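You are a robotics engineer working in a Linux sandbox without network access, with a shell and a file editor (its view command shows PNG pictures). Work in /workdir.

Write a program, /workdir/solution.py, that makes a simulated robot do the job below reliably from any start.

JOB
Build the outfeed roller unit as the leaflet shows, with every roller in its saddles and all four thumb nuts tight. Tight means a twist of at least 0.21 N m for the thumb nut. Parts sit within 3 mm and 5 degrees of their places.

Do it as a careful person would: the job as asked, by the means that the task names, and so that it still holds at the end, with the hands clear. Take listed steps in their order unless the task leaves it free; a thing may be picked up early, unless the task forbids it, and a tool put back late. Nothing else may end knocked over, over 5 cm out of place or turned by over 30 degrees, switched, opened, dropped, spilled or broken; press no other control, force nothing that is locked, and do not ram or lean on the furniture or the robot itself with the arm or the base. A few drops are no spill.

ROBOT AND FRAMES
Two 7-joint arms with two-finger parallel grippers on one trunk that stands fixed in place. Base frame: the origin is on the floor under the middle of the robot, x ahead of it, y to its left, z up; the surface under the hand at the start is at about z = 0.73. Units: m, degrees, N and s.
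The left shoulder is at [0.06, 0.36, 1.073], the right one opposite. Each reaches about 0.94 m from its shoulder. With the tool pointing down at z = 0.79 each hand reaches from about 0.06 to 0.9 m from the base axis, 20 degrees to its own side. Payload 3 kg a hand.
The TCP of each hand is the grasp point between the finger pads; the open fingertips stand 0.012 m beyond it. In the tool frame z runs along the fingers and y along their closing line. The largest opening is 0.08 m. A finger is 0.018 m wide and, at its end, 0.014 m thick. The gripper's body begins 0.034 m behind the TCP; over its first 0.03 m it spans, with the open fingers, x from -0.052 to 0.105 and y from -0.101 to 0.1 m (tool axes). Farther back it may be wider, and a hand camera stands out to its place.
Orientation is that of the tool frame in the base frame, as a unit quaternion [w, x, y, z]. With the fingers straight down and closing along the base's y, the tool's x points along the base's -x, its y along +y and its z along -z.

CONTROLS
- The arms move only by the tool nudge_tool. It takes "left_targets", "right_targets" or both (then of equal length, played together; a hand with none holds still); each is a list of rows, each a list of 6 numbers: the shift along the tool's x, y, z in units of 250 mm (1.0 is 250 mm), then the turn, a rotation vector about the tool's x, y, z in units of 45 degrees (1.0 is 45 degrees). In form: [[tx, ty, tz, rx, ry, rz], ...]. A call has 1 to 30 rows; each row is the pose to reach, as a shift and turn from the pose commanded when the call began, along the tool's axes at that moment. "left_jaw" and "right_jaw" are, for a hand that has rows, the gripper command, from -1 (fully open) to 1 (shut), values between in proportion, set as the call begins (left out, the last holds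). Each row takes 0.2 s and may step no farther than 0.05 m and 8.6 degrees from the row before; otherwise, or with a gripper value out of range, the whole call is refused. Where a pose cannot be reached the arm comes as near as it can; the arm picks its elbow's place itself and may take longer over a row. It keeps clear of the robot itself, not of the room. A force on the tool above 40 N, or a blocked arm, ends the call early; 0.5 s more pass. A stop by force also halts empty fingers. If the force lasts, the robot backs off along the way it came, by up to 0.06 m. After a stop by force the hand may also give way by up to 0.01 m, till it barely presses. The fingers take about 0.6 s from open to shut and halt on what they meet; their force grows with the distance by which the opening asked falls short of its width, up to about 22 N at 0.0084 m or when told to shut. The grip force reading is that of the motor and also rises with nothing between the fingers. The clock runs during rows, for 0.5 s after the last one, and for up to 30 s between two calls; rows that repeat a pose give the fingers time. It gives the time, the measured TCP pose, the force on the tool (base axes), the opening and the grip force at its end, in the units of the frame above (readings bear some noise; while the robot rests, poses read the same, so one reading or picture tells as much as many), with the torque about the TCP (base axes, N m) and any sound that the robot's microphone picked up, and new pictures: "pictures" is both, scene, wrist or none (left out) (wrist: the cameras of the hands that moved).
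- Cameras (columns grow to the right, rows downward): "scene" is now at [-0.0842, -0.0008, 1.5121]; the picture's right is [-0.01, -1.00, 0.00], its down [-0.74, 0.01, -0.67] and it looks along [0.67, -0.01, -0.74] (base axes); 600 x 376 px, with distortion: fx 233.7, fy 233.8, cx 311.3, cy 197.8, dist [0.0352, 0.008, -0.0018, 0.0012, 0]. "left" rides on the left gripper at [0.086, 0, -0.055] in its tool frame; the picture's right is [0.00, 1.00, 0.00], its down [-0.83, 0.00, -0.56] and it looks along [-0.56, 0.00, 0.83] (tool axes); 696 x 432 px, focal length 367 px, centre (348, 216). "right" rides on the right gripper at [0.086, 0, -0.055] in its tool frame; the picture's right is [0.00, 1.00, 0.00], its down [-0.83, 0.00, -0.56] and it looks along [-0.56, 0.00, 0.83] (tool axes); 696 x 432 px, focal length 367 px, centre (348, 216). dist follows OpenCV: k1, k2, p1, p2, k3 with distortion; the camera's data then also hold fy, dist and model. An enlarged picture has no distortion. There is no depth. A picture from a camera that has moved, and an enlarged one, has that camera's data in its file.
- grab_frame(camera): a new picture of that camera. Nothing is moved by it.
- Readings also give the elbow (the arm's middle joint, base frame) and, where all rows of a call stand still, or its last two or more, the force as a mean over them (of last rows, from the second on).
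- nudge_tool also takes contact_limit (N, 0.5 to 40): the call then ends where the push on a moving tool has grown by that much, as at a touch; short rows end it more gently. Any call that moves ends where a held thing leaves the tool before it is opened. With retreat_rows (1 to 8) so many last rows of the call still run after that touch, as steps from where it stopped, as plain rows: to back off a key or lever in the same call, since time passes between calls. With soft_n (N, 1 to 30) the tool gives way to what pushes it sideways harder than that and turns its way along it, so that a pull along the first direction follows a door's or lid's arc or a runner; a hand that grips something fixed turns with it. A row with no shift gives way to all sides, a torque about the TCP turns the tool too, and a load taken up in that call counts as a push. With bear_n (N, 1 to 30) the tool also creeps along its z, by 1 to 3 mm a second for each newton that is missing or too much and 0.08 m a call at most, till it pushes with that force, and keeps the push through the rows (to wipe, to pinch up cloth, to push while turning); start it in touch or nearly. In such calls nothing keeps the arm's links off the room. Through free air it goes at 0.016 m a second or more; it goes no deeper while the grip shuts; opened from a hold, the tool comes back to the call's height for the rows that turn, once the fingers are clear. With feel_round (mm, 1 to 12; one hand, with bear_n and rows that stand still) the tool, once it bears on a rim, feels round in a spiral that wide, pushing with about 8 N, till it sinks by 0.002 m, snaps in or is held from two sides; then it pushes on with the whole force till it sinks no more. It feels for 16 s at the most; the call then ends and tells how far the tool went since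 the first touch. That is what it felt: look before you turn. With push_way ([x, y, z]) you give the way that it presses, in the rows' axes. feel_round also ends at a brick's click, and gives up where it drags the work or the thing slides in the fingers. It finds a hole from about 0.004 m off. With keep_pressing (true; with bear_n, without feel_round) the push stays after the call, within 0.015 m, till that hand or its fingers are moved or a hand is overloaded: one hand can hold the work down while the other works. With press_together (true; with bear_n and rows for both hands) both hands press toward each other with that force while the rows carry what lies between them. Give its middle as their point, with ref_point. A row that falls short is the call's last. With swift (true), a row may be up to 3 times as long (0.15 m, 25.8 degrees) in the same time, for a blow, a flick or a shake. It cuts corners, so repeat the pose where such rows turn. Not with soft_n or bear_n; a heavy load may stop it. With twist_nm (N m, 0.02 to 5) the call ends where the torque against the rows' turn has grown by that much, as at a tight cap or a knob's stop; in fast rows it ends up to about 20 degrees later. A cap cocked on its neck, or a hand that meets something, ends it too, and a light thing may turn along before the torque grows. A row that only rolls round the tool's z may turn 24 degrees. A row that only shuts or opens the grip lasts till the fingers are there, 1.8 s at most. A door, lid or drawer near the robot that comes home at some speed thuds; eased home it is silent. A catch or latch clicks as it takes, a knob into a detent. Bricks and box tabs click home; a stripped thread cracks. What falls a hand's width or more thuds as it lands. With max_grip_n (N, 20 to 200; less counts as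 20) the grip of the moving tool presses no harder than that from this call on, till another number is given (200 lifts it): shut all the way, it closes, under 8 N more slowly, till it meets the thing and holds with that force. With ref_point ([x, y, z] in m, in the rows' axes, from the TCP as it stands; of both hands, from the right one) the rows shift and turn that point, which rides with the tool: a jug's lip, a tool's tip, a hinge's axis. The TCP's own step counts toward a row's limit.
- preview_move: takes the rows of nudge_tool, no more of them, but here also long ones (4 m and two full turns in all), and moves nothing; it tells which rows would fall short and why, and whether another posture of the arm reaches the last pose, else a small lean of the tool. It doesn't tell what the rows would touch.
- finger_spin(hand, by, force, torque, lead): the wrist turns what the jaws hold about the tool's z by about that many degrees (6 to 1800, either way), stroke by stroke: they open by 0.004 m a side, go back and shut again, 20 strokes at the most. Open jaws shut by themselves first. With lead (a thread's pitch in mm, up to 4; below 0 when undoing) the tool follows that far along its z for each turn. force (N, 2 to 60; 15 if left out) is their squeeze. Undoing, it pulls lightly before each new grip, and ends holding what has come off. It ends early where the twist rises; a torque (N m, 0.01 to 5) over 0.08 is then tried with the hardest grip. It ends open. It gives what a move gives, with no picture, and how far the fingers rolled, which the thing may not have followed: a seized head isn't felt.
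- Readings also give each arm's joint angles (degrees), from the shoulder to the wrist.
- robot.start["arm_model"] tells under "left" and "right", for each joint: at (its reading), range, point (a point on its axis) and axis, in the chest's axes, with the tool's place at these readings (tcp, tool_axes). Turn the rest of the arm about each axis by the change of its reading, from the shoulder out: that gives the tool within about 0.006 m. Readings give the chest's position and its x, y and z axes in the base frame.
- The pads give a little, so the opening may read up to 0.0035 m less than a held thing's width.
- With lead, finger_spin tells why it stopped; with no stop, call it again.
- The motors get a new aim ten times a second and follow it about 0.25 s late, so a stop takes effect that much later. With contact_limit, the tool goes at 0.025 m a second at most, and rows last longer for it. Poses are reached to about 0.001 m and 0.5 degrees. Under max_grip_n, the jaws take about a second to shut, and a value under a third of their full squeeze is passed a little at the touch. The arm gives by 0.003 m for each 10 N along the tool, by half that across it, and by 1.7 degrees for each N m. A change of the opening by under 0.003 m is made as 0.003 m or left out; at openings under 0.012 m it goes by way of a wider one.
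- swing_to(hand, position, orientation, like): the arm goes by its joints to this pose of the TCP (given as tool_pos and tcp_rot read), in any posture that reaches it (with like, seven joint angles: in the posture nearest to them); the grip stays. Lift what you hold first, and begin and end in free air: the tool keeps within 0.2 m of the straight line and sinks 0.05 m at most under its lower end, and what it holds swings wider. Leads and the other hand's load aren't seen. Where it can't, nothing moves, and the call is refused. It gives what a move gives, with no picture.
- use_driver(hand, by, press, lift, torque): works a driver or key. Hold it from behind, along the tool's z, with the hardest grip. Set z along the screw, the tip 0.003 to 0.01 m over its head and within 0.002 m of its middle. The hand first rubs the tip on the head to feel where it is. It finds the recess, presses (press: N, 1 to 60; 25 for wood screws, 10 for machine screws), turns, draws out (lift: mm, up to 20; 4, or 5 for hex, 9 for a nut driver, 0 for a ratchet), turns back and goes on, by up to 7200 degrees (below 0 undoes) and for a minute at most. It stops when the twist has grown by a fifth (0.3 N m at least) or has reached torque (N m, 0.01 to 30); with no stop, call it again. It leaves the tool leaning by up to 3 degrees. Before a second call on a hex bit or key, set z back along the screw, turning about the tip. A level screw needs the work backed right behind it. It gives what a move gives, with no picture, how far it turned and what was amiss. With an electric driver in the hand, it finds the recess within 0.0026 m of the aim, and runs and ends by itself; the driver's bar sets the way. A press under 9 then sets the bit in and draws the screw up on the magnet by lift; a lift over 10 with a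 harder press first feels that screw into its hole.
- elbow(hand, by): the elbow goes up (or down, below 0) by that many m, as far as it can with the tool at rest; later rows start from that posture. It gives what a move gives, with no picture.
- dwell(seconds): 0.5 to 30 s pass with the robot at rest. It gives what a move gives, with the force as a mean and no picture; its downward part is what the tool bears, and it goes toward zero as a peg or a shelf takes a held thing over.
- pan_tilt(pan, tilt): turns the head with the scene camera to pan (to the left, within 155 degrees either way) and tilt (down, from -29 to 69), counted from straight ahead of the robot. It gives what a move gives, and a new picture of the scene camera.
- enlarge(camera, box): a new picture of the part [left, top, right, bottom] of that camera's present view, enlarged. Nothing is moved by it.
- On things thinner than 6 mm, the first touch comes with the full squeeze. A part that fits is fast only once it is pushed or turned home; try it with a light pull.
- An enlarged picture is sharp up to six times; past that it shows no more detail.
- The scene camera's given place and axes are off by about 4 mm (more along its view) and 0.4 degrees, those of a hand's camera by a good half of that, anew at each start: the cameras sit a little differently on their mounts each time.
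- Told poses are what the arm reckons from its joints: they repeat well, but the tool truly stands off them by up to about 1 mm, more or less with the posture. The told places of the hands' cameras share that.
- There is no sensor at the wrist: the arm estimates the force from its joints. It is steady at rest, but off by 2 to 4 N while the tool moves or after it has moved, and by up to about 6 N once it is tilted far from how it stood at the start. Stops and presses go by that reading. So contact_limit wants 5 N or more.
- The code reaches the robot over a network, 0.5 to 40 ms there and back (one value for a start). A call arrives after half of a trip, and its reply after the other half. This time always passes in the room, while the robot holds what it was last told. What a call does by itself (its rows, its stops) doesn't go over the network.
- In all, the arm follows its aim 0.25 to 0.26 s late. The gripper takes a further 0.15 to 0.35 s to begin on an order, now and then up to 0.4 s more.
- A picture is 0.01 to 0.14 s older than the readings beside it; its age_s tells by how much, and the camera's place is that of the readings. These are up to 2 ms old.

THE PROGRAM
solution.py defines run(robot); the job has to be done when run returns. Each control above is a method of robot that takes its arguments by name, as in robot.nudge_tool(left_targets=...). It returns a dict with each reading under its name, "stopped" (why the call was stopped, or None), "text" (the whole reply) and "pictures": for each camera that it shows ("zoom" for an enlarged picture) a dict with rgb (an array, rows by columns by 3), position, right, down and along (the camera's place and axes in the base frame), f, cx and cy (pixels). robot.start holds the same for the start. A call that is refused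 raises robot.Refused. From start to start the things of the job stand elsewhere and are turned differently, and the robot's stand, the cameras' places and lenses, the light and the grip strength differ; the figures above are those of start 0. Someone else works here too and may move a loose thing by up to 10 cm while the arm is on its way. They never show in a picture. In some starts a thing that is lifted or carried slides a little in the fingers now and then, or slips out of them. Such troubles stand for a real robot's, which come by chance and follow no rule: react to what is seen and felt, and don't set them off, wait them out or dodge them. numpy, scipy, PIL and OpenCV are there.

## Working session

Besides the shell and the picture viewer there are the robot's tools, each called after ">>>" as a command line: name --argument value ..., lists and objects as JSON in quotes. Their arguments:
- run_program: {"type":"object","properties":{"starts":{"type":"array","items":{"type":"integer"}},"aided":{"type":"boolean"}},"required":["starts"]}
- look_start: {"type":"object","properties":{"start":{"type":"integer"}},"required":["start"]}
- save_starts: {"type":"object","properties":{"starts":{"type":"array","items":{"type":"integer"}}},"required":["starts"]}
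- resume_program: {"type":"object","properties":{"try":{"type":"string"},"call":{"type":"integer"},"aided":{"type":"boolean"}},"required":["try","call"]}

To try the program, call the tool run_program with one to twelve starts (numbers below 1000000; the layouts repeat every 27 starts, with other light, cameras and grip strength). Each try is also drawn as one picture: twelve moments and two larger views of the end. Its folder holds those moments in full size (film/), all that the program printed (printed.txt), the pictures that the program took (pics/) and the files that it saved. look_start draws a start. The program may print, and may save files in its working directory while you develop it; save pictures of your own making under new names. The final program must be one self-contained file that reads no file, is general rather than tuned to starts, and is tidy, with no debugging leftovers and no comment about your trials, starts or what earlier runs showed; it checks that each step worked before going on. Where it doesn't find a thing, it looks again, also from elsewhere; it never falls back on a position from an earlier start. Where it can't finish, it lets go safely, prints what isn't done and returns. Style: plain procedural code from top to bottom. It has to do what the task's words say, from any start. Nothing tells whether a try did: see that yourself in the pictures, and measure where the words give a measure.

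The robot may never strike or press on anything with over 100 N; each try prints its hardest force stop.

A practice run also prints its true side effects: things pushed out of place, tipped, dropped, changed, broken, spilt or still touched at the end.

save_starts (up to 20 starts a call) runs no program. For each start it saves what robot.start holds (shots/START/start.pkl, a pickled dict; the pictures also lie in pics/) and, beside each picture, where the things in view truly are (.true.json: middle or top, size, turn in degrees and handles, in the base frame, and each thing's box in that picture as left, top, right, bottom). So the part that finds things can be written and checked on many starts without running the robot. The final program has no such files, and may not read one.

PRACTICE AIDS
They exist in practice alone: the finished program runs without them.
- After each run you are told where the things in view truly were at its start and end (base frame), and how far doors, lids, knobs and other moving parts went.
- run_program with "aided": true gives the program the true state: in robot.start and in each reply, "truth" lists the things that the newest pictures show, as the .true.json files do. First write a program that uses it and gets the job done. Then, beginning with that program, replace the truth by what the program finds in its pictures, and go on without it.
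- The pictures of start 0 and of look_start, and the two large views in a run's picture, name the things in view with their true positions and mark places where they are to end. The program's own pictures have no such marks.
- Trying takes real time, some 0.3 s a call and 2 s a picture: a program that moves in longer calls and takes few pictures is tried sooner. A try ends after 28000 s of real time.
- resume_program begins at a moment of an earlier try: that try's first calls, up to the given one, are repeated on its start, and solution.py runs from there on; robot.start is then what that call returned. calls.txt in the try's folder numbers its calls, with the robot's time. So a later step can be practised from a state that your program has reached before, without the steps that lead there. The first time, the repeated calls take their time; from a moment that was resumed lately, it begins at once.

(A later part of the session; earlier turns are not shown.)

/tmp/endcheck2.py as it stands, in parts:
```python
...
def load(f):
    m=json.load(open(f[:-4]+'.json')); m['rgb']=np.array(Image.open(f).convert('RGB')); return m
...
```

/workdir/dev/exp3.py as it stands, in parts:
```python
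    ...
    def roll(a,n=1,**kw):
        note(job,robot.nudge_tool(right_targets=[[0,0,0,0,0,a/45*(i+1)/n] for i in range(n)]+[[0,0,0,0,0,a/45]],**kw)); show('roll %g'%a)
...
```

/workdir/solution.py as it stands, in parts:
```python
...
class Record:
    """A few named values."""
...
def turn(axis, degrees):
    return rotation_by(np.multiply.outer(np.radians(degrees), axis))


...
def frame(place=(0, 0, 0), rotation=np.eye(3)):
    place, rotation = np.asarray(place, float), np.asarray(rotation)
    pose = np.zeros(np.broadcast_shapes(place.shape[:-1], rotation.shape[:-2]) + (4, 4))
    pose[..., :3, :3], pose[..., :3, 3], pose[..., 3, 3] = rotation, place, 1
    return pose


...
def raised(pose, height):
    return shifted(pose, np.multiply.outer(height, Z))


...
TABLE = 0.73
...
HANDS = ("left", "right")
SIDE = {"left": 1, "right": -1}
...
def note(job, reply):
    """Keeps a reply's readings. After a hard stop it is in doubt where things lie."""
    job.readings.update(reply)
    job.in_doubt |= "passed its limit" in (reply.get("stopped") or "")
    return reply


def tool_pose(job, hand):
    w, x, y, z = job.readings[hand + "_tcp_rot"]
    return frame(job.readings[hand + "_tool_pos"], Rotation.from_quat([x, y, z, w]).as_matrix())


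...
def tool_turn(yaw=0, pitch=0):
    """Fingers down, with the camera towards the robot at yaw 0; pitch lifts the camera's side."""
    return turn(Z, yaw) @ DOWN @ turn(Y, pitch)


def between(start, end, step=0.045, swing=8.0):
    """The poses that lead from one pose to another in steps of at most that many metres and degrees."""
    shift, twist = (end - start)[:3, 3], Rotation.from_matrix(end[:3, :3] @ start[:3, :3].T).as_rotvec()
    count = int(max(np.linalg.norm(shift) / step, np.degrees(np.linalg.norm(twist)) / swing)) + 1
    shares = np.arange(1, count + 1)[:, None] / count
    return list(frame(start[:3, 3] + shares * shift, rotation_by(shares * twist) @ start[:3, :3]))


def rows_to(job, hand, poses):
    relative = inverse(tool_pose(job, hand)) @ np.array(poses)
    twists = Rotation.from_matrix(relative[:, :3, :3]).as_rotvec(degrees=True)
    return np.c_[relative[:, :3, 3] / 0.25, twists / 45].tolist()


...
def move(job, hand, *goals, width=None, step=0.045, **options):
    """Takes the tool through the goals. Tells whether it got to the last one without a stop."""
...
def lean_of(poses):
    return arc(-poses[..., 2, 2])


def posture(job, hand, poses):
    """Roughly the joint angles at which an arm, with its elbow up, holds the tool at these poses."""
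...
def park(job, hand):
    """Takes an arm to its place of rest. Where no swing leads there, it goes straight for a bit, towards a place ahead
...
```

View /workdir/runs/048_start219/film.png

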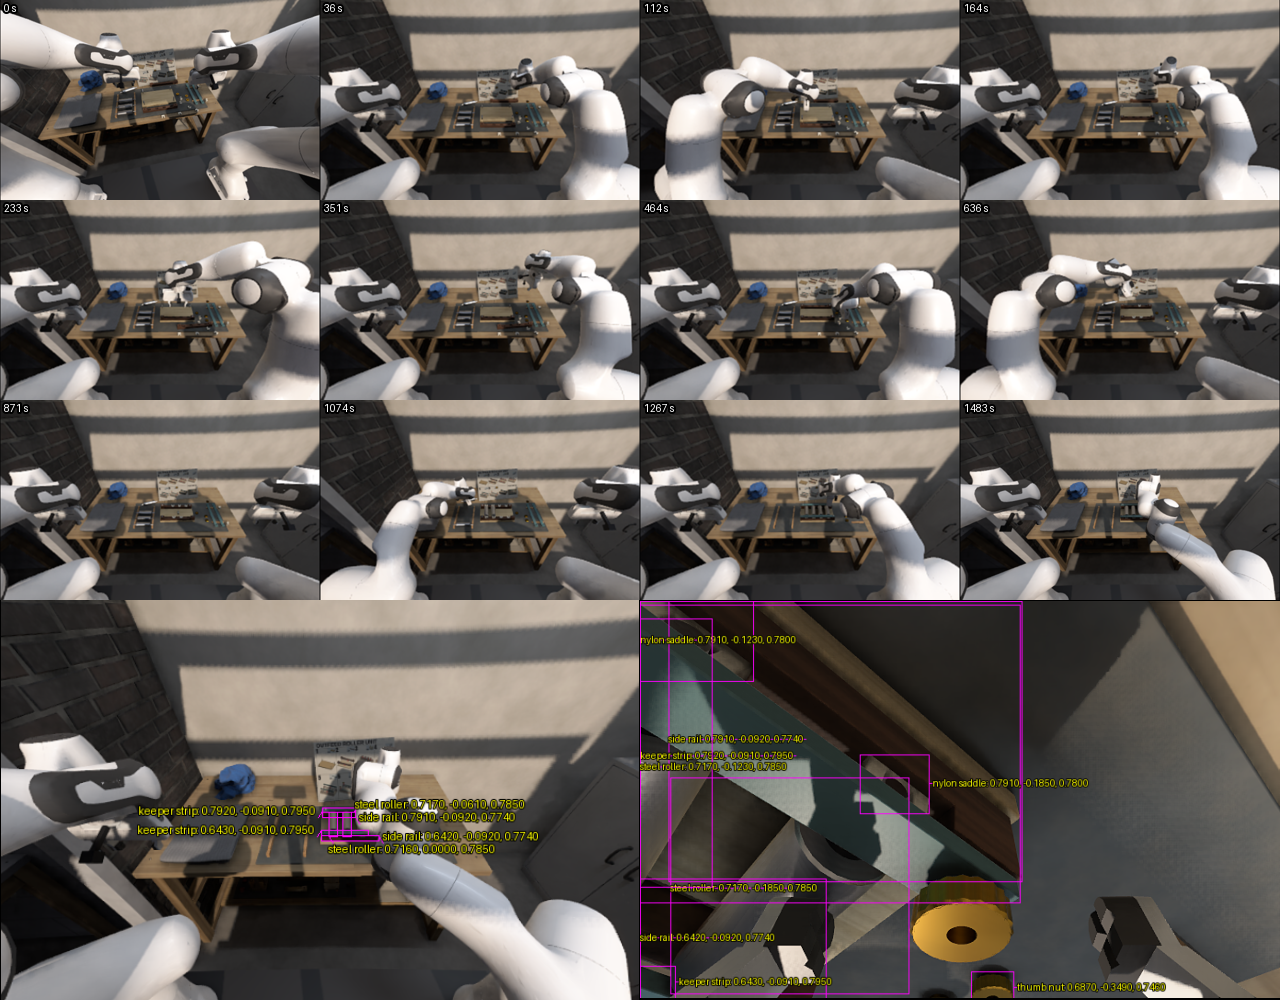

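```bash
cd /workdir && cat > dev/h_219.py <<'EOF'

def run(robot):
    job = Record(robot=robot, readings=dict(robot.start), in_doubt=False, load=None, floor=TABLE, shoulders={h: np.array([.06, .36 * SIDE[h], 1.073]) for h in HANDS})
    hand = 'right'
    np.set_printoptions(precision=3, suppress=True, linewidth=200)
    def J(tag): print(tag, job.readings[hand + '_joint angles'], tool_pose(job, hand)[:3, 3], 'lean %.0f' % lean_of(tool_pose(job, hand)), 'elbow', job.readings[hand + '_elbow'], 'F', job.readings[hand + '_contact_force'], str(job.readings.get('stopped'))[:330], flush=True)
    def sw(p, like=True):
        k = {'like': posture(job, hand, p).tolist() if like is True else like} if like else {}
        try: note(job, robot.swing_to(hand=hand, position=p[:3, 3].tolist(), orientation=np.roll(Rotation.from_matrix(p[:3, :3]).as_quat(), 1).tolist(), **k)); return True
        except robot.Refused as e: print('   refused', str(e)[:200]); return False
    J('start')
    print(robot.preview_move(right_targets=rows_to(job, hand, between(tool_pose(job, hand), raised(tool_pose(job, hand), .1))))['text'][:600])
    move(job, hand, raised(tool_pose(job, hand), .05)); J('up')
    r = note(job, robot.elbow(hand=hand, by=0.3)); J('elbow'); print(r['text'][:300])
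    move(job, hand, raised(tool_pose(job, hand), .05)); J('up')
    for a in (-40, -40):
        move(job, hand, tool_pose(job, hand) @ frame(rotation=turn(Z, a))); J('roll')
    r = note(job, robot.elbow(hand=hand, by=0.3)); J('elbow')
    move(job, hand, raised(tool_pose(job, hand), .05)); J('up')
    print(sw(raised(tool_pose(job, hand), .1))); J('swing')
EOF
cp dev/solution_048.py solution.py && cat dev/h_219.py >> solution.py; sed -n 900,946p runs/048_start219/calls.txt | tr '\n' ';'
```

```text
900 1182.3 s nudge_tool;901 1182.3 s grab_frame;902 1183.9 s nudge_tool;903 1184.0 s grab_frame;904 1186.5 s nudge_tool;905 1186.5 s grab_frame;906 1187.9 s nudge_tool;907 1188.0 s grab_frame;908 1190.0 s nudge_tool;909 1191.9 s nudge_tool;910 1193.5 s nudge_tool;911 1194.4 s nudge_tool;912 1194.4 s grab_frame;913 1196.9 s nudge_tool;914 1196.9 s grab_frame;915 1198.7 s nudge_tool;916 1198.7 s grab_frame;917 1200.1 s nudge_tool;918 1201.3 s nudge_tool;919 1201.3 s grab_frame;920 1266.7 s finger_spin;921 1267.9 s nudge_tool;922 1268.8 s nudge_tool;923 1270.2 s nudge_tool;924 1270.2 s grab_frame;925 1271.6 s nudge_tool;926 1271.6 s grab_frame;927 1278.1 s swing_to;928 1279.2 s nudge_tool;929 1281.0 s nudge_tool;930 1357.5 s finger_spin;931 1358.4 s nudge_tool;932 1359.9 s nudge_tool;933 1359.9 s grab_frame;934 1361.3 s nudge_tool;935 1361.3 s grab_frame;936 1366.5 s swing_to;937 1367.6 s nudge_tool;938 1369.3 s nudge_tool;939 1430.5 s finger_spin;940 1431.3 s nudge_tool;941 1432.6 s nudge_tool;942 1432.6 s grab_frame;943 1433.4 s nudge_tool;944 1433.4 s grab_frame;945 1434.8 s nudge_tool;946 1435.5 s nudge_tool;
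```

>>> resume_program --try "048_start219" --call 944

```text
start 219: the program ran to its end; ended at 1382 s after 9 calls; force stops 2, the hardest at 66 N; side effects: or saddle1 on the floor; picture: runs/049_start219/film.png
truly, at the start (base frame, m): side rail middle [0.581, -0.09, 0.756], turned -90.0 degrees; keeper strip middle [0.71, -0.402, 0.753], turned 0.0 degrees; side rail middle [0.923, -0.181, 0.743], turned 90.0 degrees; keeper strip middle [0.71, -0.457, 0.753], turned 0.0 degrees; nylon saddle middle [0.507, -0.236, 0.738], turned -87.0 degrees; nylon saddle middle [0.512, -0.383, 0.738], turned -136.0 degrees; nylon saddle middle [0.666, -0.29, 0.75], turned 7.0 degrees; nylon saddle middle [0.609, -0.271, 0.75], turned 7.0 degrees; nylon saddle middle [0.607, -0.509, 0.741], turned 163.0 degrees; nylon saddle middle [0.811, -0.514, 0.738], turned -175.0 degrees; nylon saddle middle [0.505, -0.099, 0.738], turned -89.0 degrees; nylon saddle middle [0.545, -0.329, 0.75], turned -132.0 degrees; steel roller middle [0.585, 0.191, 0.759], turned 0.0 degrees; steel roller middle [0.655, 0.191, 0.759], turned 0.0 degrees; steel roller middle [0.725, 0.191, 0.759], turned 0.0 degrees; steel roller middle [0.868, 0.169, 0.757], turned -162.0 degrees
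truly, at the end (base frame, m): side rail middle [0.642, -0.09, 0.774], turned -90.0 degrees; keeper strip middle [0.642, -0.09, 0.795], turned 90.0 degrees; side rail middle [0.583, -0.222, 0.756], turned -91.0 degrees; keeper strip middle [0.792, -0.091, 0.783], turned 90.0 degrees; nylon saddle middle [0.67, -0.214, 0.768], turned -91.0 degrees; nylon saddle middle [0.609, -0.271, 0.75], turned 7.0 degrees; nylon saddle middle [0.608, -0.329, 0.75], turned 113.0 degrees; nylon saddle middle [0.642, -0.06, 0.78], turned 90.0 degrees; nylon saddle middle [0.543, -0.33, 0.75], turned -129.0 degrees; steel roller middle [0.717, -0.184, 0.779], turned -90.0 degrees; steel roller middle [0.72, -0.06, 0.779], turned 90.0 degrees; steel roller middle [0.717, 0.001, 0.779], turned 89.0 degrees; steel roller middle [0.717, -0.121, 0.779], turned -88.0 degrees; thumb nut middle [0.687, -0.349, 0.746], turned -12.0 degrees; thumb nut middle [0.79, -0.218, 0.807], turned 174.0 degrees; thumb nut middle [0.636, -0.343, 0.746], turned 59.0 degrees
start [13.0, 39.3, -8.7, 75.3, 6.4, 65.8, -25.6] [ 0.789 -0.273  0.976] lean 0 elbow [0.319, -0.3128, 1.2662] F [-0.3, 2.1, -1.6] None
every row is in reach
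up [12.7, 37.3, -8.7, 71.2, 5.8, 71.9, -25.2] [ 0.789 -0.273  1.026] lean 0 elbow [0.313, -0.3161, 1.2749] F [-1.5, 0.6, 0.6] None
elbow [12.7, 37.3, -8.7, 71.2, 5.9, 71.9, -25.2] [ 0.789 -0.273  1.026] lean 0 elbow [0.313, -0.3161, 1.2749] F [-1.5, 0.6, 0.4] None
t: 1375.3
left_tool_pos: [0.3502, 0.4998, 1.0499]
left_tcp_rot: [-0.003, 0.002, 1.0, 0.001]
left_contact_force: [-0.6, 0.1, 0.9]
left_moment: [0.16, -0.17, -0.01]
left_grip_width: 0.0796
left_finger_force: 0.0
left_joint angles: [-25.2, -40.5, -0.4, 158.8, -0.6, 61.8, -25.4]
left_elbow: [-0.069, 0.2
up [12.3, 36.7, -8.6, 65.0, 5.5, 78.7, -24.9] [ 0.79  -0.273  1.076] lean 0 elbow [0.311, -0.3181, 1.2779] F [-1.1, 0.9, 0.0] None
roll [8.2, 36.7, -2.2, 64.5, 1.5, 79.0, -63.1] [ 0.79  -0.273  1.076] lean 0 elbow [0.3129, -0.327, 1.2772] F [-0.3, 0.3, -0.6] None
roll [4.1, 36.6, 4.1, 64.8, -2.2, 78.7, -101.4] [ 0.79  -0.273  1.076] lean 0 elbow [0.3131, -0.336, 1.2781] F [-2.3, 0.1, -1.1] None
elbow [4.1, 36.6, 4.1, 64.8, -2.2, 78.7, -101.3] [ 0.79  -0.273  1.076] lean 0 elbow [0.3131, -0.336, 1.2781] F [-2.3, 0.0, -1.0] None
up [4.2, 37.9, 4.3, 55.4, -2.4, 86.8, -101.4] [ 0.79  -0.273  1.126] lean 0 elbow [0.318, -0.335, 1.2719] F [-0.9, 1.6, 0.3] None
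   refused it found no way there; nothing moved
False
swing [4.2, 37.9, 4.3, 55.4, -2.4, 86.8, -101.4] [ 0.79  -0.273  1.126] lean 0 elbow [0.318, -0.335, 1.2719] F [-0.9, 1.6, 0.3] None
```

```bash
cd /workdir; cat /tmp/endcheck.py | head -30; cat /tmp/u040.json | head -3; for f in $(ls runs/048_start219/pics/*.json | sed 's/.*\///' | sort -n | tail -6); do python3 -c "
import json;d=json.load(open('runs/048_start219/pics/$f'));print('$f',[round(x,3) for x in d['position']],[round(x,2) for x in d['along']])"; done
cat > dev/h_219.py <<'EOF'

def run(robot):
    job = Record(robot=robot, readings=dict(robot.start), in_doubt=False, load=None, floor=TABLE, shoulders={h: np.array([.06, .36 * SIDE[h], 1.073]) for h in HANDS})
    hand = 'right'
    np.set_printoptions(precision=3, suppress=True, linewidth=200)
    def J(tag): print(tag, job.readings[hand + '_joint angles'], tool_pose(job, hand)[:3, 3], 'el', job.readings[hand + '_elbow'], str(job.readings.get('stopped'))[:170], flush=True)
    def sw(p, like=True):
        k = {'like': posture(job, hand, p).tolist() if like is True else like} if like else {}
        try: note(job, robot.swing_to(hand=hand, position=p[:3, 3].tolist(), orientation=np.roll(Rotation.from_matrix(p[:3, :3]).as_quat(), 1).tolist(), **k)); return True
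        except robot.Refused as e: print('   refused', str(e)[:100]); return False
    for h in HANDS: park(job, h)
    poses = frame((.79, -.218, .90), tool_turn(np.arange(0, 360, 15)))
    goal = poses[np.argmin(abs(posture(job, hand, poses)[:, 6] + 90))]
    sw(goal); J('there')
    for i in range(4):
        for sign in (1, -1) if i < 3 else (1,):
            start = tool_pose(job, hand)
            note(job, robot.nudge_tool(right_targets=[[0, 0, 0, 0, 0, sign * k * 20 / 45] for k in range(1, 11)]))
        J('stroke')
    for i in range(4):
        note(job, robot.elbow(hand=hand, by=-0.1)); J('elbow down')
    move(job, hand, raised(tool_pose(job, hand), -.04)); J('down')
    move(job, hand, raised(tool_pose(job, hand), .05)); J('up')
    note(job, robot.elbow(hand=hand, by=0.3)); J('elbow')
    try: park(job, hand); J('parked')
    except Stuck: J('STUCK')
EOF
cp dev/solution_048.py solution.py && cat dev/h_219.py >> solution.py
```

```text
import sys, glob, json, os, numpy as np, cv2
from PIL import Image
sys.path.insert(0,'/workdir')
import solution as S
run=sys.argv[1]
# unit middles and turns, from the truth told at the end of each try
units=json.load(open(sys.argv[2]))
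rows=[]
for st,(x,y,yaw) in units.items():
    d=f'runs/{run}_start{st}/pics'
    files=sorted([f for f in glob.glob(d+'/*.png') if f.endswith(('left.png','right.png'))], key=lambda f:int(os.path.basename(f).split('_')[0]))
    base=S.frame((x,y,0.757),S.turn(S.Z,yaw))
    tiles=[]; info=[]
    for seat in S.NUT.seats:
        goal=base@seat
        got=[]
        for f in files[::-1]:
            m=json.load(open(f[:-4]+'.json'))
            eye=np.array(m['position'])
            if np.linalg.norm(eye-goal[:3,3])>0.2: continue
            m['rgb']=np.array(Image.open(f).convert('RGB'))
            v=S.make_view(m)
            px,dep=S.project(v,goal[None,:3,3])
            if not (60<px[0,0]<636 and 60<px[0,1]<372): continue
            got.append((v,px[0],dep[0]))
            if len(got)==2: break
        v,px,dep=got[0]
        r=int(0.032*v.focal/dep)
        c=cv2.getRectSubPix(v.levels[0],(2*r,2*r),(float(px[0]),float(px[1])))
        c=cv2.resize(c,(150,150),interpolation=cv2.INTER_AREA)
{"26":[0.663,-0.041,90.7],"176":[0.6165,-0.042,90],"177":[0.7135,-0.089,91],"178":[0.6155,0.058,90.7],"179":[0.620,-0.0405,89.5],"180":[0.6135,-0.093,89],
"181":[0.717,0.06,90],"182":[0.619,-0.042,89.7],"183":[0.555,-0.035,89],"184":[0.6175,0.057,91],"185":[0.6655,0.007,90.2],"186":[0.6175,0.0095,90]}
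979_right.json [0.821, -0.141, 0.913] [-0.2, -0.53, -0.83]
981_right.json [0.789, -0.099, 0.954] [-0.2, -0.53, -0.83]
989_right.json [0.748, -0.147, 0.91] [0.28, -0.49, -0.82]
991_right.json [0.695, -0.144, 0.95] [0.28, -0.49, -0.82]
999_right.json [0.853, -0.162, 0.871] [-0.41, -0.38, -0.83]
1001_right.json [0.853, -0.162, 0.871] [-0.41, -0.38, -0.83]
```

>>> resume_program --try "048_start219" --call 1

```text
start 219: the program ran to its end; ended at 40 s after 19 calls; force stops 0; side effects: none; picture: runs/050_start219/film.png
truly, at the start (base frame, m): side rail middle [0.581, -0.09, 0.756], turned -90.0 degrees; keeper strip middle [0.71, -0.402, 0.753], turned 0.0 degrees; side rail middle [0.923, -0.181, 0.743], turned 90.0 degrees; keeper strip middle [0.71, -0.457, 0.753], turned 0.0 degrees; nylon saddle middle [0.507, -0.236, 0.738], turned -87.0 degrees; nylon saddle middle [0.512, -0.383, 0.738], turned -136.0 degrees; nylon saddle middle [0.666, -0.29, 0.75], turned 7.0 degrees; nylon saddle middle [0.609, -0.271, 0.75], turned 7.0 degrees; nylon saddle middle [0.607, -0.509, 0.741], turned 163.0 degrees; nylon saddle middle [0.811, -0.514, 0.738], turned -175.0 degrees; nylon saddle middle [0.505, -0.099, 0.738], turned -89.0 degrees; nylon saddle middle [0.545, -0.329, 0.75], turned -132.0 degrees; steel roller middle [0.585, 0.191, 0.759], turned 0.0 degrees; steel roller middle [0.655, 0.191, 0.759], turned 0.0 degrees; steel roller middle [0.725, 0.191, 0.759], turned 0.0 degrees; steel roller middle [0.868, 0.169, 0.757], turned -162.0 degrees
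truly, at the end (base frame, m): side rail middle [0.581, -0.09, 0.756], turned -90.0 degrees; keeper strip middle [0.71, -0.402, 0.753], turned 0.0 degrees; side rail middle [0.923, -0.181, 0.743], turned 90.0 degrees; keeper strip middle [0.71, -0.457, 0.753], turned 0.0 degrees; nylon saddle middle [0.507, -0.236, 0.738], turned -87.0 degrees; nylon saddle middle [0.512, -0.383, 0.738], turned -136.0 degrees; nylon saddle middle [0.666, -0.29, 0.75], turned 7.0 degrees; nylon saddle middle [0.609, -0.271, 0.75], turned 7.0 degrees; nylon saddle middle [0.607, -0.509, 0.741], turned 163.0 degrees; nylon saddle middle [0.811, -0.514, 0.738], turned -175.0 degrees; nylon saddle middle [0.505, -0.099, 0.738], turned -89.0 degrees; nylon saddle middle [0.545, -0.329, 0.75], turned -132.0 degrees; steel roller middle [0.585, 0.191, 0.759], turned 0.0 degrees; steel roller middle [0.655, 0.191, 0.759], turned 0.0 degrees; steel roller middle [0.725, 0.191, 0.759], turned 0.0 degrees; steel roller middle [0.868, 0.169, 0.757], turned -162.0 degrees
there [9.1, 45.9, 2.7, 75.2, -2.3, 59.1, -92.7] [ 0.79  -0.218  0.9  ] el [0.3399, -0.3109, 1.2341] None
stroke [9.1, 45.7, 2.8, 75.4, -2.6, 58.8, -92.9] [ 0.79  -0.217  0.9  ] el [0.34, -0.3112, 1.2351] None
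stroke [10.3, 45.7, 1.0, 75.4, -1.0, 58.8, -93.9] [ 0.79  -0.218  0.9  ] el [0.3389, -0.3079, 1.2349] None
stroke [10.2, 45.8, 1.1, 75.2, -0.9, 59.0, -93.9] [ 0.79  -0.218  0.9  ] el [0.339, -0.308, 1.2341] None
stroke [33.0, 50.6, -31.9, 74.5, 27.4, 62.2, 93.3] [ 0.79  -0.218  0.899] el [0.3259, -0.239, 1.2189] None
elbow down [52.8, 79.2, -81.0, 70.9, 76.9, 85.1, 78.4] [ 0.79  -0.218  0.899] el [0.3141, -0.1599, 1.119] None
elbow down [52.3, 96.4, -102.8, 70.9, 100.5, 99.6, 78.1] [ 0.79  -0.218  0.9  ] el [0.3169, -0.159, 1.056] None
elbow down [51.8, 98.1, -105.1, 70.8, 102.9, 101.2, 78.5] [ 0.79  -0.218  0.9  ] el [0.318, -0.161, 1.0501] None
elbow down [51.8, 98.1, -105.1, 70.8, 102.9, 101.2, 78.5] [ 0.79  -0.218  0.9  ] el [0.318, -0.161, 1.0501] None
down [53.1, 96.5, -97.4, 71.0, 98.7, 94.8, 78.0] [ 0.79  -0.218  0.86 ] el [0.315, -0.1572, 1.0468] None
up [53.2, 85.7, -90.7, 70.3, 86.3, 92.0, 77.9] [ 0.79  -0.218  0.91 ] el [0.3152, -0.157, 1.0979] None
elbow [22.7, 46.3, -16.6, 74.7, 13.7, 60.9, 99.5] [ 0.79  -0.218  0.91 ] el [0.33, -0.272, 1.2341] None
parked [-25.7, -40.2, 0.0, 158.7, -0.4, 61.8, -25.1] [ 0.35  -0.501  1.05 ] el [-0.067, -0.2991, 1.3681] None
```

```bash
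cd /workdir && cp dev/solution_048.py solution.py && md5sum solution.py
```

```text
162a38620dfddd066824afa0be59737b  solution.py
```

```bash
cd /workdir && python3 - <<'EOF'
s=open('dev/h_219.py').read()
s=s[:s.index("    poses = frame((.79")]+'''    def tries():
        z = tool_pose(job, hand)[2, 3]
        move(job, hand, raised(tool_pose(job, hand), .04)); J('  up')
        return tool_pose(job, hand)[2, 3] > z + .02
    def setup(z):
        park(job, hand)
        poses = frame((.79, -.218, .95), tool_turn(np.arange(0, 360, 15)))
        goal = poses[np.argmin(abs(posture(job, hand, poses)[:, 6] + 90))]
        sw(goal); move(job, hand, raised(goal, z - .95), width=.044); J('there')
    setup(.826)
    for i in range(2):
        try: note(job, robot.finger_spin(hand=hand, by=1800, force=15, torque=.25, lead=.01)); J('spun')
        except robot.Refused as e: print(str(e)[:200])
    tries()
    for extra in (0, 40, 80):
        setup(.826)
        note(job, robot.nudge_tool(right_targets=[[0, 0, 0, 0, 0, k * 20 / 45] for k in range(1, 11)]))
        for i in range(4): note(job, robot.elbow(hand=hand, by=-0.15))
        J('elbow down')
        if extra: note(job, robot.nudge_tool(right_targets=[[0, 0, 0, 0, 0, k * 20 / 45] for k in range(1, 1 + extra // 20)])); J('rolled')
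        if not tries():
            note(job, robot.elbow(hand=hand, by=0.3)); J('  elbow'); tries()
            move(job, hand, tool_pose(job, hand) @ frame(rotation=turn(Z, -60))); J('  roll back'); tries()
'''
open('dev/h_219.py','w').write(s)
EOF
cp dev/solution_048.py solution.py && cat dev/h_219.py >> solution.py
cat > /tmp/u048.json <<'EOF'
{"213":[0.6155,0.0095,90.3],"214":[0.6175,0.0098,90.2],"215":[0.667,-0.042,90],"216":[0.669,0.0615,89.7],"217":[0.5635,0.059,90],"218":[0.716,0.059,90],"220":[0.570,0.055,89.8],"221":[0.6665,0.0605,91],"222":[0.614,0.110,89.4],"223":[0.6665,0.057,90],"224":[0.614,-0.039,90]}
EOF
cp dev/solution_048.py /tmp/sol48.py; for f in endcheck endcheck2 lost; do sed 's/import solution as S/sys.path.insert(0,"\/tmp"); import sol48 as S/' /tmp/$f.py > /tmp/${f}_48.py; done
(python3 /tmp/endcheck_48.py 048 /tmp/u048.json > /tmp/ec1.out 2>&1; python3 /tmp/endcheck2_48.py 048 /tmp/u048.json > /tmp/ec2.out 2>&1; python3 /tmp/lost_48.py 048 > /tmp/lost.out 2>&1) > /dev/null 2>&1 &
echo started
```

```text
started
```

>>> resume_program --try "048_start219" --call 1

```text
start 219: the program ran to its end; ended at 73 s after 42 calls; force stops 0; side effects: none; picture: runs/051_start219/film.png
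truly, at the start (base frame, m): side rail middle [0.581, -0.09, 0.756], turned -90.0 degrees; keeper strip middle [0.71, -0.402, 0.753], turned 0.0 degrees; side rail middle [0.923, -0.181, 0.743], turned 90.0 degrees; keeper strip middle [0.71, -0.457, 0.753], turned 0.0 degrees; nylon saddle middle [0.507, -0.236, 0.738], turned -87.0 degrees; nylon saddle middle [0.512, -0.383, 0.738], turned -136.0 degrees; nylon saddle middle [0.666, -0.29, 0.75], turned 7.0 degrees; nylon saddle middle [0.609, -0.271, 0.75], turned 7.0 degrees; nylon saddle middle [0.607, -0.509, 0.741], turned 163.0 degrees; nylon saddle middle [0.811, -0.514, 0.738], turned -175.0 degrees; nylon saddle middle [0.505, -0.099, 0.738], turned -89.0 degrees; nylon saddle middle [0.545, -0.329, 0.75], turned -132.0 degrees; steel roller middle [0.585, 0.191, 0.759], turned 0.0 degrees; steel roller middle [0.655, 0.191, 0.759], turned 0.0 degrees; steel roller middle [0.725, 0.191, 0.759], turned 0.0 degrees; steel roller middle [0.868, 0.169, 0.757], turned -162.0 degrees
truly, at the end (base frame, m): side rail middle [0.581, -0.09, 0.756], turned -90.0 degrees; keeper strip middle [0.71, -0.402, 0.753], turned 0.0 degrees; side rail middle [0.923, -0.181, 0.743], turned 90.0 degrees; keeper strip middle [0.71, -0.457, 0.753], turned 0.0 degrees; nylon saddle middle [0.507, -0.236, 0.738], turned -87.0 degrees; nylon saddle middle [0.666, -0.29, 0.75], turned 7.0 degrees; nylon saddle middle [0.607, -0.509, 0.741], turned 163.0 degrees; nylon saddle middle [0.811, -0.514, 0.738], turned -175.0 degrees; nylon saddle middle [0.505, -0.099, 0.738], turned -89.0 degrees; nylon saddle middle [0.545, -0.329, 0.75], turned -132.0 degrees; steel roller middle [0.585, 0.191, 0.759], turned 0.0 degrees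; steel roller middle [0.655, 0.191, 0.759], turned 0.0 degrees; steel roller middle [0.725, 0.191, 0.759], turned 0.0 degrees; steel roller middle [0.868, 0.169, 0.757], turned -162.0 degrees; thumb nut middle [0.687, -0.349, 0.746], turned -12.0 degrees; thumb nut middle [0.727, -0.275, 0.746], turned -16.0 degrees
there [9.6, 52.4, 2.0, 75.1, -2.1, 52.6, -93.0] [ 0.79  -0.218  0.826] el [0.3559, -0.307, 1.2012] None
spun [9.4, 52.2, 2.2, 75.4, -1.9, 52.3, -93.2] [ 0.79  -0.218  0.826] el [0.356, -0.308, 1.2019] the jaws are shut, and hold nothing
spun [9.4, 52.2, 2.2, 75.4, -1.9, 52.3, -93.2] [ 0.79  -0.218  0.826] el [0.356, -0.308, 1.2019] the jaws are shut, and hold nothing
  up [9.2, 48.3, 2.5, 76.0, -2.0, 55.5, -93.1] [ 0.789 -0.218  0.866] el [0.3469, -0.3101, 1.2212] None
there [9.1, 52.3, 2.5, 75.2, -2.1, 52.5, -93.4] [ 0.79  -0.218  0.825] el [0.356, -0.309, 1.2011] None
elbow down [53.1, 98.1, -94.6, 70.5, 99.2, 91.6, 77.9] [ 0.79  -0.217  0.826] el [0.314, -0.1582, 1.0352] None
  up [53.4, 91.2, -91.4, 70.9, 91.7, 90.9, 77.4] [ 0.789 -0.218  0.866] el [0.314, -0.155, 1.068] None
there [9.5, 52.3, 2.1, 75.1, -1.7, 52.7, -93.1] [ 0.789 -0.217  0.826] el [0.356, -0.3072, 1.201] None
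elbow down [53.0, 98.7, -95.5, 70.5, 100.2, 92.3, 78.0] [ 0.789 -0.217  0.826] el [0.3141, -0.159, 1.0329] None
rolled [52.6, 86.3, -79.9, 70.4, 83.1, 81.8, 118.3] [ 0.789 -0.216  0.826] el [0.316, -0.158, 1.0791] None
  up [52.9, 82.9, -81.1, 70.9, 80.4, 84.1, 118.1] [ 0.79  -0.217  0.866] el [0.315, -0.1579, 1.099] None
there [9.7, 52.2, 1.9, 75.4, -2.0, 52.4, -93.0] [ 0.789 -0.218  0.826] el [0.355, -0.3069, 1.2021] None
elbow down [53.1, 98.6, -95.3, 70.7, 100.1, 92.1, 78.2] [ 0.79  -0.218  0.826] el [0.3139, -0.1581, 1.0331] None
rolled [53.1, 90.0, -84.5, 70.6, 88.5, 84.8, 118.8] [ 0.789 -0.218  0.826] el [0.3149, -0.157, 1.065] None
  up [53.3, 85.5, -84.5, 71.1, 84.3, 86.2, 118.7] [ 0.79  -0.217  0.867] el [0.3149, -0.1561, 1.09] None
```

```bash
cd /workdir && cp dev/solution_048.py solution.py && md5sum solution.py; cat /tmp/ec1.out /tmp/ec2.out /tmp/lost.out
```

```text
162a38620dfddd066824afa0be59737b  solution.py
213  1.1/ 3.5/2.0(70)  0.1/ 3.3/2.4(57)  2.5/-0.5/2.0(78)  0.8/ 3.9/2.5(70)
214  2.8/ 1.3/2.6(71)  2.3/-0.6/1.7(68)  3.8/-3.2/3.2(68)  0.6/ 1.4/2.0(58)
215  1.8/-0.9/2.3(71)  3.3/-0.3/2.7(76)  2.3/-0.2/2.6(75)  1.9/-2.3/0.6(62)
216  4.8/-1.8/2.2(74)  3.5/-1.1/2.4(75)  2.9/ 2.1/2.8(72)  4.8/-2.2/2.8(70)
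217  1.1/-1.0/1.2(73)  1.5/-1.5/2.4(71)  1.1/-2.5/2.2(56)  0.7/-0.9/2.9(75)
218  1.5/-0.8/1.3(73)  1.3/-0.4/2.1(58)  0.7/-1.2/3.2(62)  2.0/-0.7/2.7(72)
220  2.7/-2.0/2.5(75)  3.1/-1.8/2.3(75)  2.3/ 0.6/2.6(75)  3.2/-0.4/1.6(80)
221  2.8/-1.7/4.9(61)  2.1/-2.5/3.6(46)  1.7/ 7.5/2.8(70)  1.7/ 7.9/0.5(66)
222  4.1/-1.0/1.1(73)  0.9/-0.4/1.9(77)  2.1/-0.2/2.1(78)  1.7/ 0.1/0.7(82)
223  1.7/-0.6/2.3(71)  2.1/-1.4/3.3(72)  1.3/ 1.6/2.6(74)  1.2/ 0.8/1.5(67)
224  1.3/ 2.5/1.8(70)  2.7/ 2.8/2.5(68)  1.0/ 2.6/3.6(69)  1.1/ 2.4/1.4(71)
Traceback (most recent call last):
  File "/tmp/endcheck_48.py", line 38, in <module>
    Image.fromarray(np.hstack([np.vstack(rows[:h]),np.full((150*h,12,3),255,np.uint8),np.vstack(rows[h:])])).save('v/end_nuts.png')
                    ~~~~~~~~~^^^^^^^^^^^^^^^^^^^^^^^^^^^^^^^^^^^^^^^^^^^^^^^^^^^^^^^^^^^^^^^^^^^^^^^^^^^^^^
ValueError: all the input array dimensions except for the concatenation axis must match exactly, but along dimension 0, the array at index 0 has size 750 and the array at index 2 has size 900cat: /tmp/lost.out: No such file or directory
```

```bash
cd /workdir && sed -i 's/^\(\s*\)h=len(rows)\/\/2/\1rows+= [np.zeros_like(rows[0])]*(len(rows)%2); h=len(rows)\/\/2/' /tmp/endcheck_48.py; tail -4 /tmp/endcheck_48.py; sleep 45; cat /tmp/ec2.out; cat /tmp/lost.out; cat /tmp/lost.py
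```

```text
    row=np.hstack(tiles); cv2.putText(row,st,(3,16),0,0.6,(255,255,0),2)
    rows.append(row); print(st,*info)
rows+= [np.zeros_like(rows[0])]*(len(rows)%2); h=len(rows)//2
Image.fromarray(np.hstack([np.vstack(rows[:h]),np.full((150*h,12,3),255,np.uint8),np.vstack(rows[h:])])).save('v/end_nuts.png')
213  0.6/-0.0/1.5(72)  1.1/-0.9/2.1(74)  0.8/ 0.6/2.0(79)  0.8/ 0.0/1.9(71) near-searches at []
214  0.4/ 0.1/1.3(83)  0.4/ 0.1/2.2(75)  2.6/-3.2/2.0(70)  1.0/-1.3/2.6(75) near-searches at [864]
215  1.2/ 0.7/2.4(71)  0.6/ 0.5/2.7(75)  0.9/ 0.9/2.7(75)  1.9/-1.2/1.6(68) near-searches at []
216  0.5/ 0.3/1.9(74)  1.2/ 0.2/2.4(75)  0.6/ 0.7/2.7(72)  1.0/-0.2/1.4(75) near-searches at []
217  0.6/ 1.6/3.4(73)  0.8/ 1.5/2.3(70)  0.6/-0.2/2.4(73)  0.2/-0.2/3.0(75) near-searches at [364, 776, 979, 1039]
218  0.7/ 0.6/1.3(73)  0.2/-0.5/2.6(75)  0.2/ 0.2/2.6(71)  0.8/-0.2/2.6(73) near-searches at []
220  0.9/ 0.4/2.3(75)  0.7/-1.3/5.4(73)  1.0/ 0.0/2.6(76)  1.2/ 0.0/1.6(80) near-searches at []
221  0.5/-0.1/2.9(71)  1.0/ 0.5/2.8(66)  0.7/ 0.8/2.9(70)  0.5/ 0.1/2.2(72) near-searches at []
222  0.5/-0.9/1.4(73)  0.1/-0.1/2.0(77)  0.3/ 0.4/2.1(77)  0.7/ 0.6/2.1(77) near-searches at [371]
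223  0.8/-0.2/2.3(70)  1.1/-0.5/3.3(72)  0.6/ 0.3/2.3(75)  0.5/-0.0/2.0(74) near-searches at []
224  1.5/-1.5/1.9(70)  1.4/-0.3/2.6(68)  1.1/ 0.5/1.7(71)  1.8/ 0.4/2.8(70) near-searches at []
import sys, glob, json, os, numpy as np, cv2
from PIL import Image
run=sys.argv[1]
tiles=[]
for d in sorted(glob.glob(f'runs/{run}_start*')):
    st=d.split('start')[1]
    files=sorted([f for f in glob.glob(d+'/pics/*.png') if f.endswith(('left.png','right.png'))], key=lambda f:int(os.path.basename(f).split('_')[0]))
    z=np.array([json.load(open(f[:-4]+'.json'))['position'][2] for f in files]); near=abs(z-0.930)<0.004
    for i in range(2,len(z)-2):
        if near[i] and near[i+1] and not near[i-1] and not near[i-2]:
            pair=[]
            for j in (i-2,i-1):
                im=np.array(Image.open(files[j]).convert('RGB').resize((232,144)))
                im=np.uint8(255*(im/255.)**0.7)
                cv2.putText(im,f'{st}:{os.path.basename(files[j])[:-4]}',(3,14),0,0.45,(255,255,0),1); pair.append(im)
            tiles.append(np.hstack(pair+[np.full((144,6,3),255,np.uint8)]))
while len(tiles)%3: tiles.append(tiles[0]*0)
Image.fromarray(np.vstack([np.hstack(tiles[i:i+3]) for i in range(0,len(tiles),3)])).save('v/lost.png')
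```

```bash
cd /workdir && python3 /tmp/endcheck_48.py 048 /tmp/u048.json >/dev/null; ls -la v/end_nuts.png v/lost.png
```

```text
-rw-r--r-- 1 agent agent 1215422 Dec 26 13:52 v/end_nuts.png
-rw-r--r-- 1 agent agent  610559 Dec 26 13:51 v/lost.png
```

View /workdir/v/end_nuts.png

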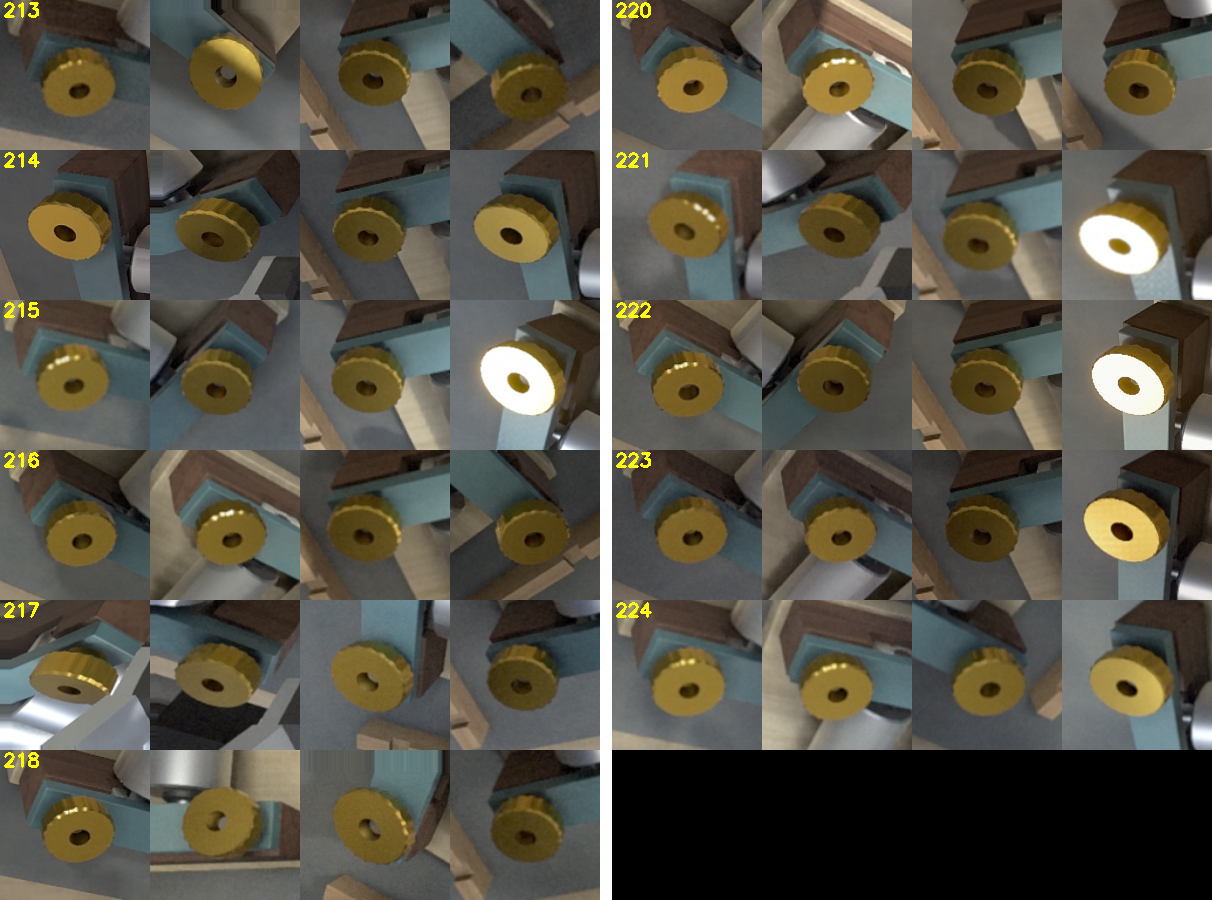

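View /workdir/v/lost.png

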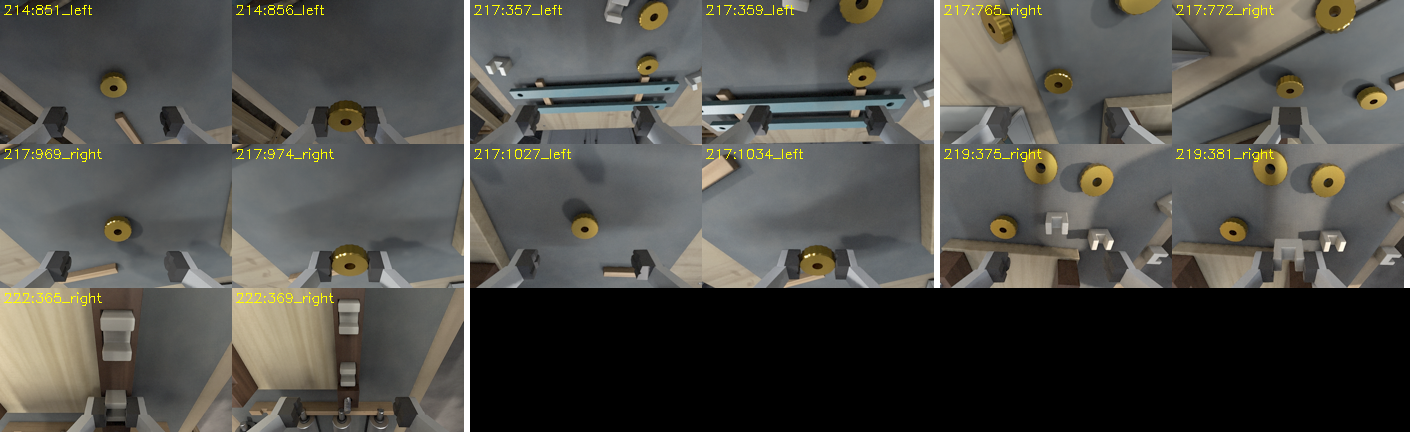

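```bash
cd /workdir && cmp solution.py runs/048_start224/solution.py && echo "identical to the tested file" && python3 -c "import ast;ast.parse(open('solution.py').read())"
```

```text
identical to the tested file
```

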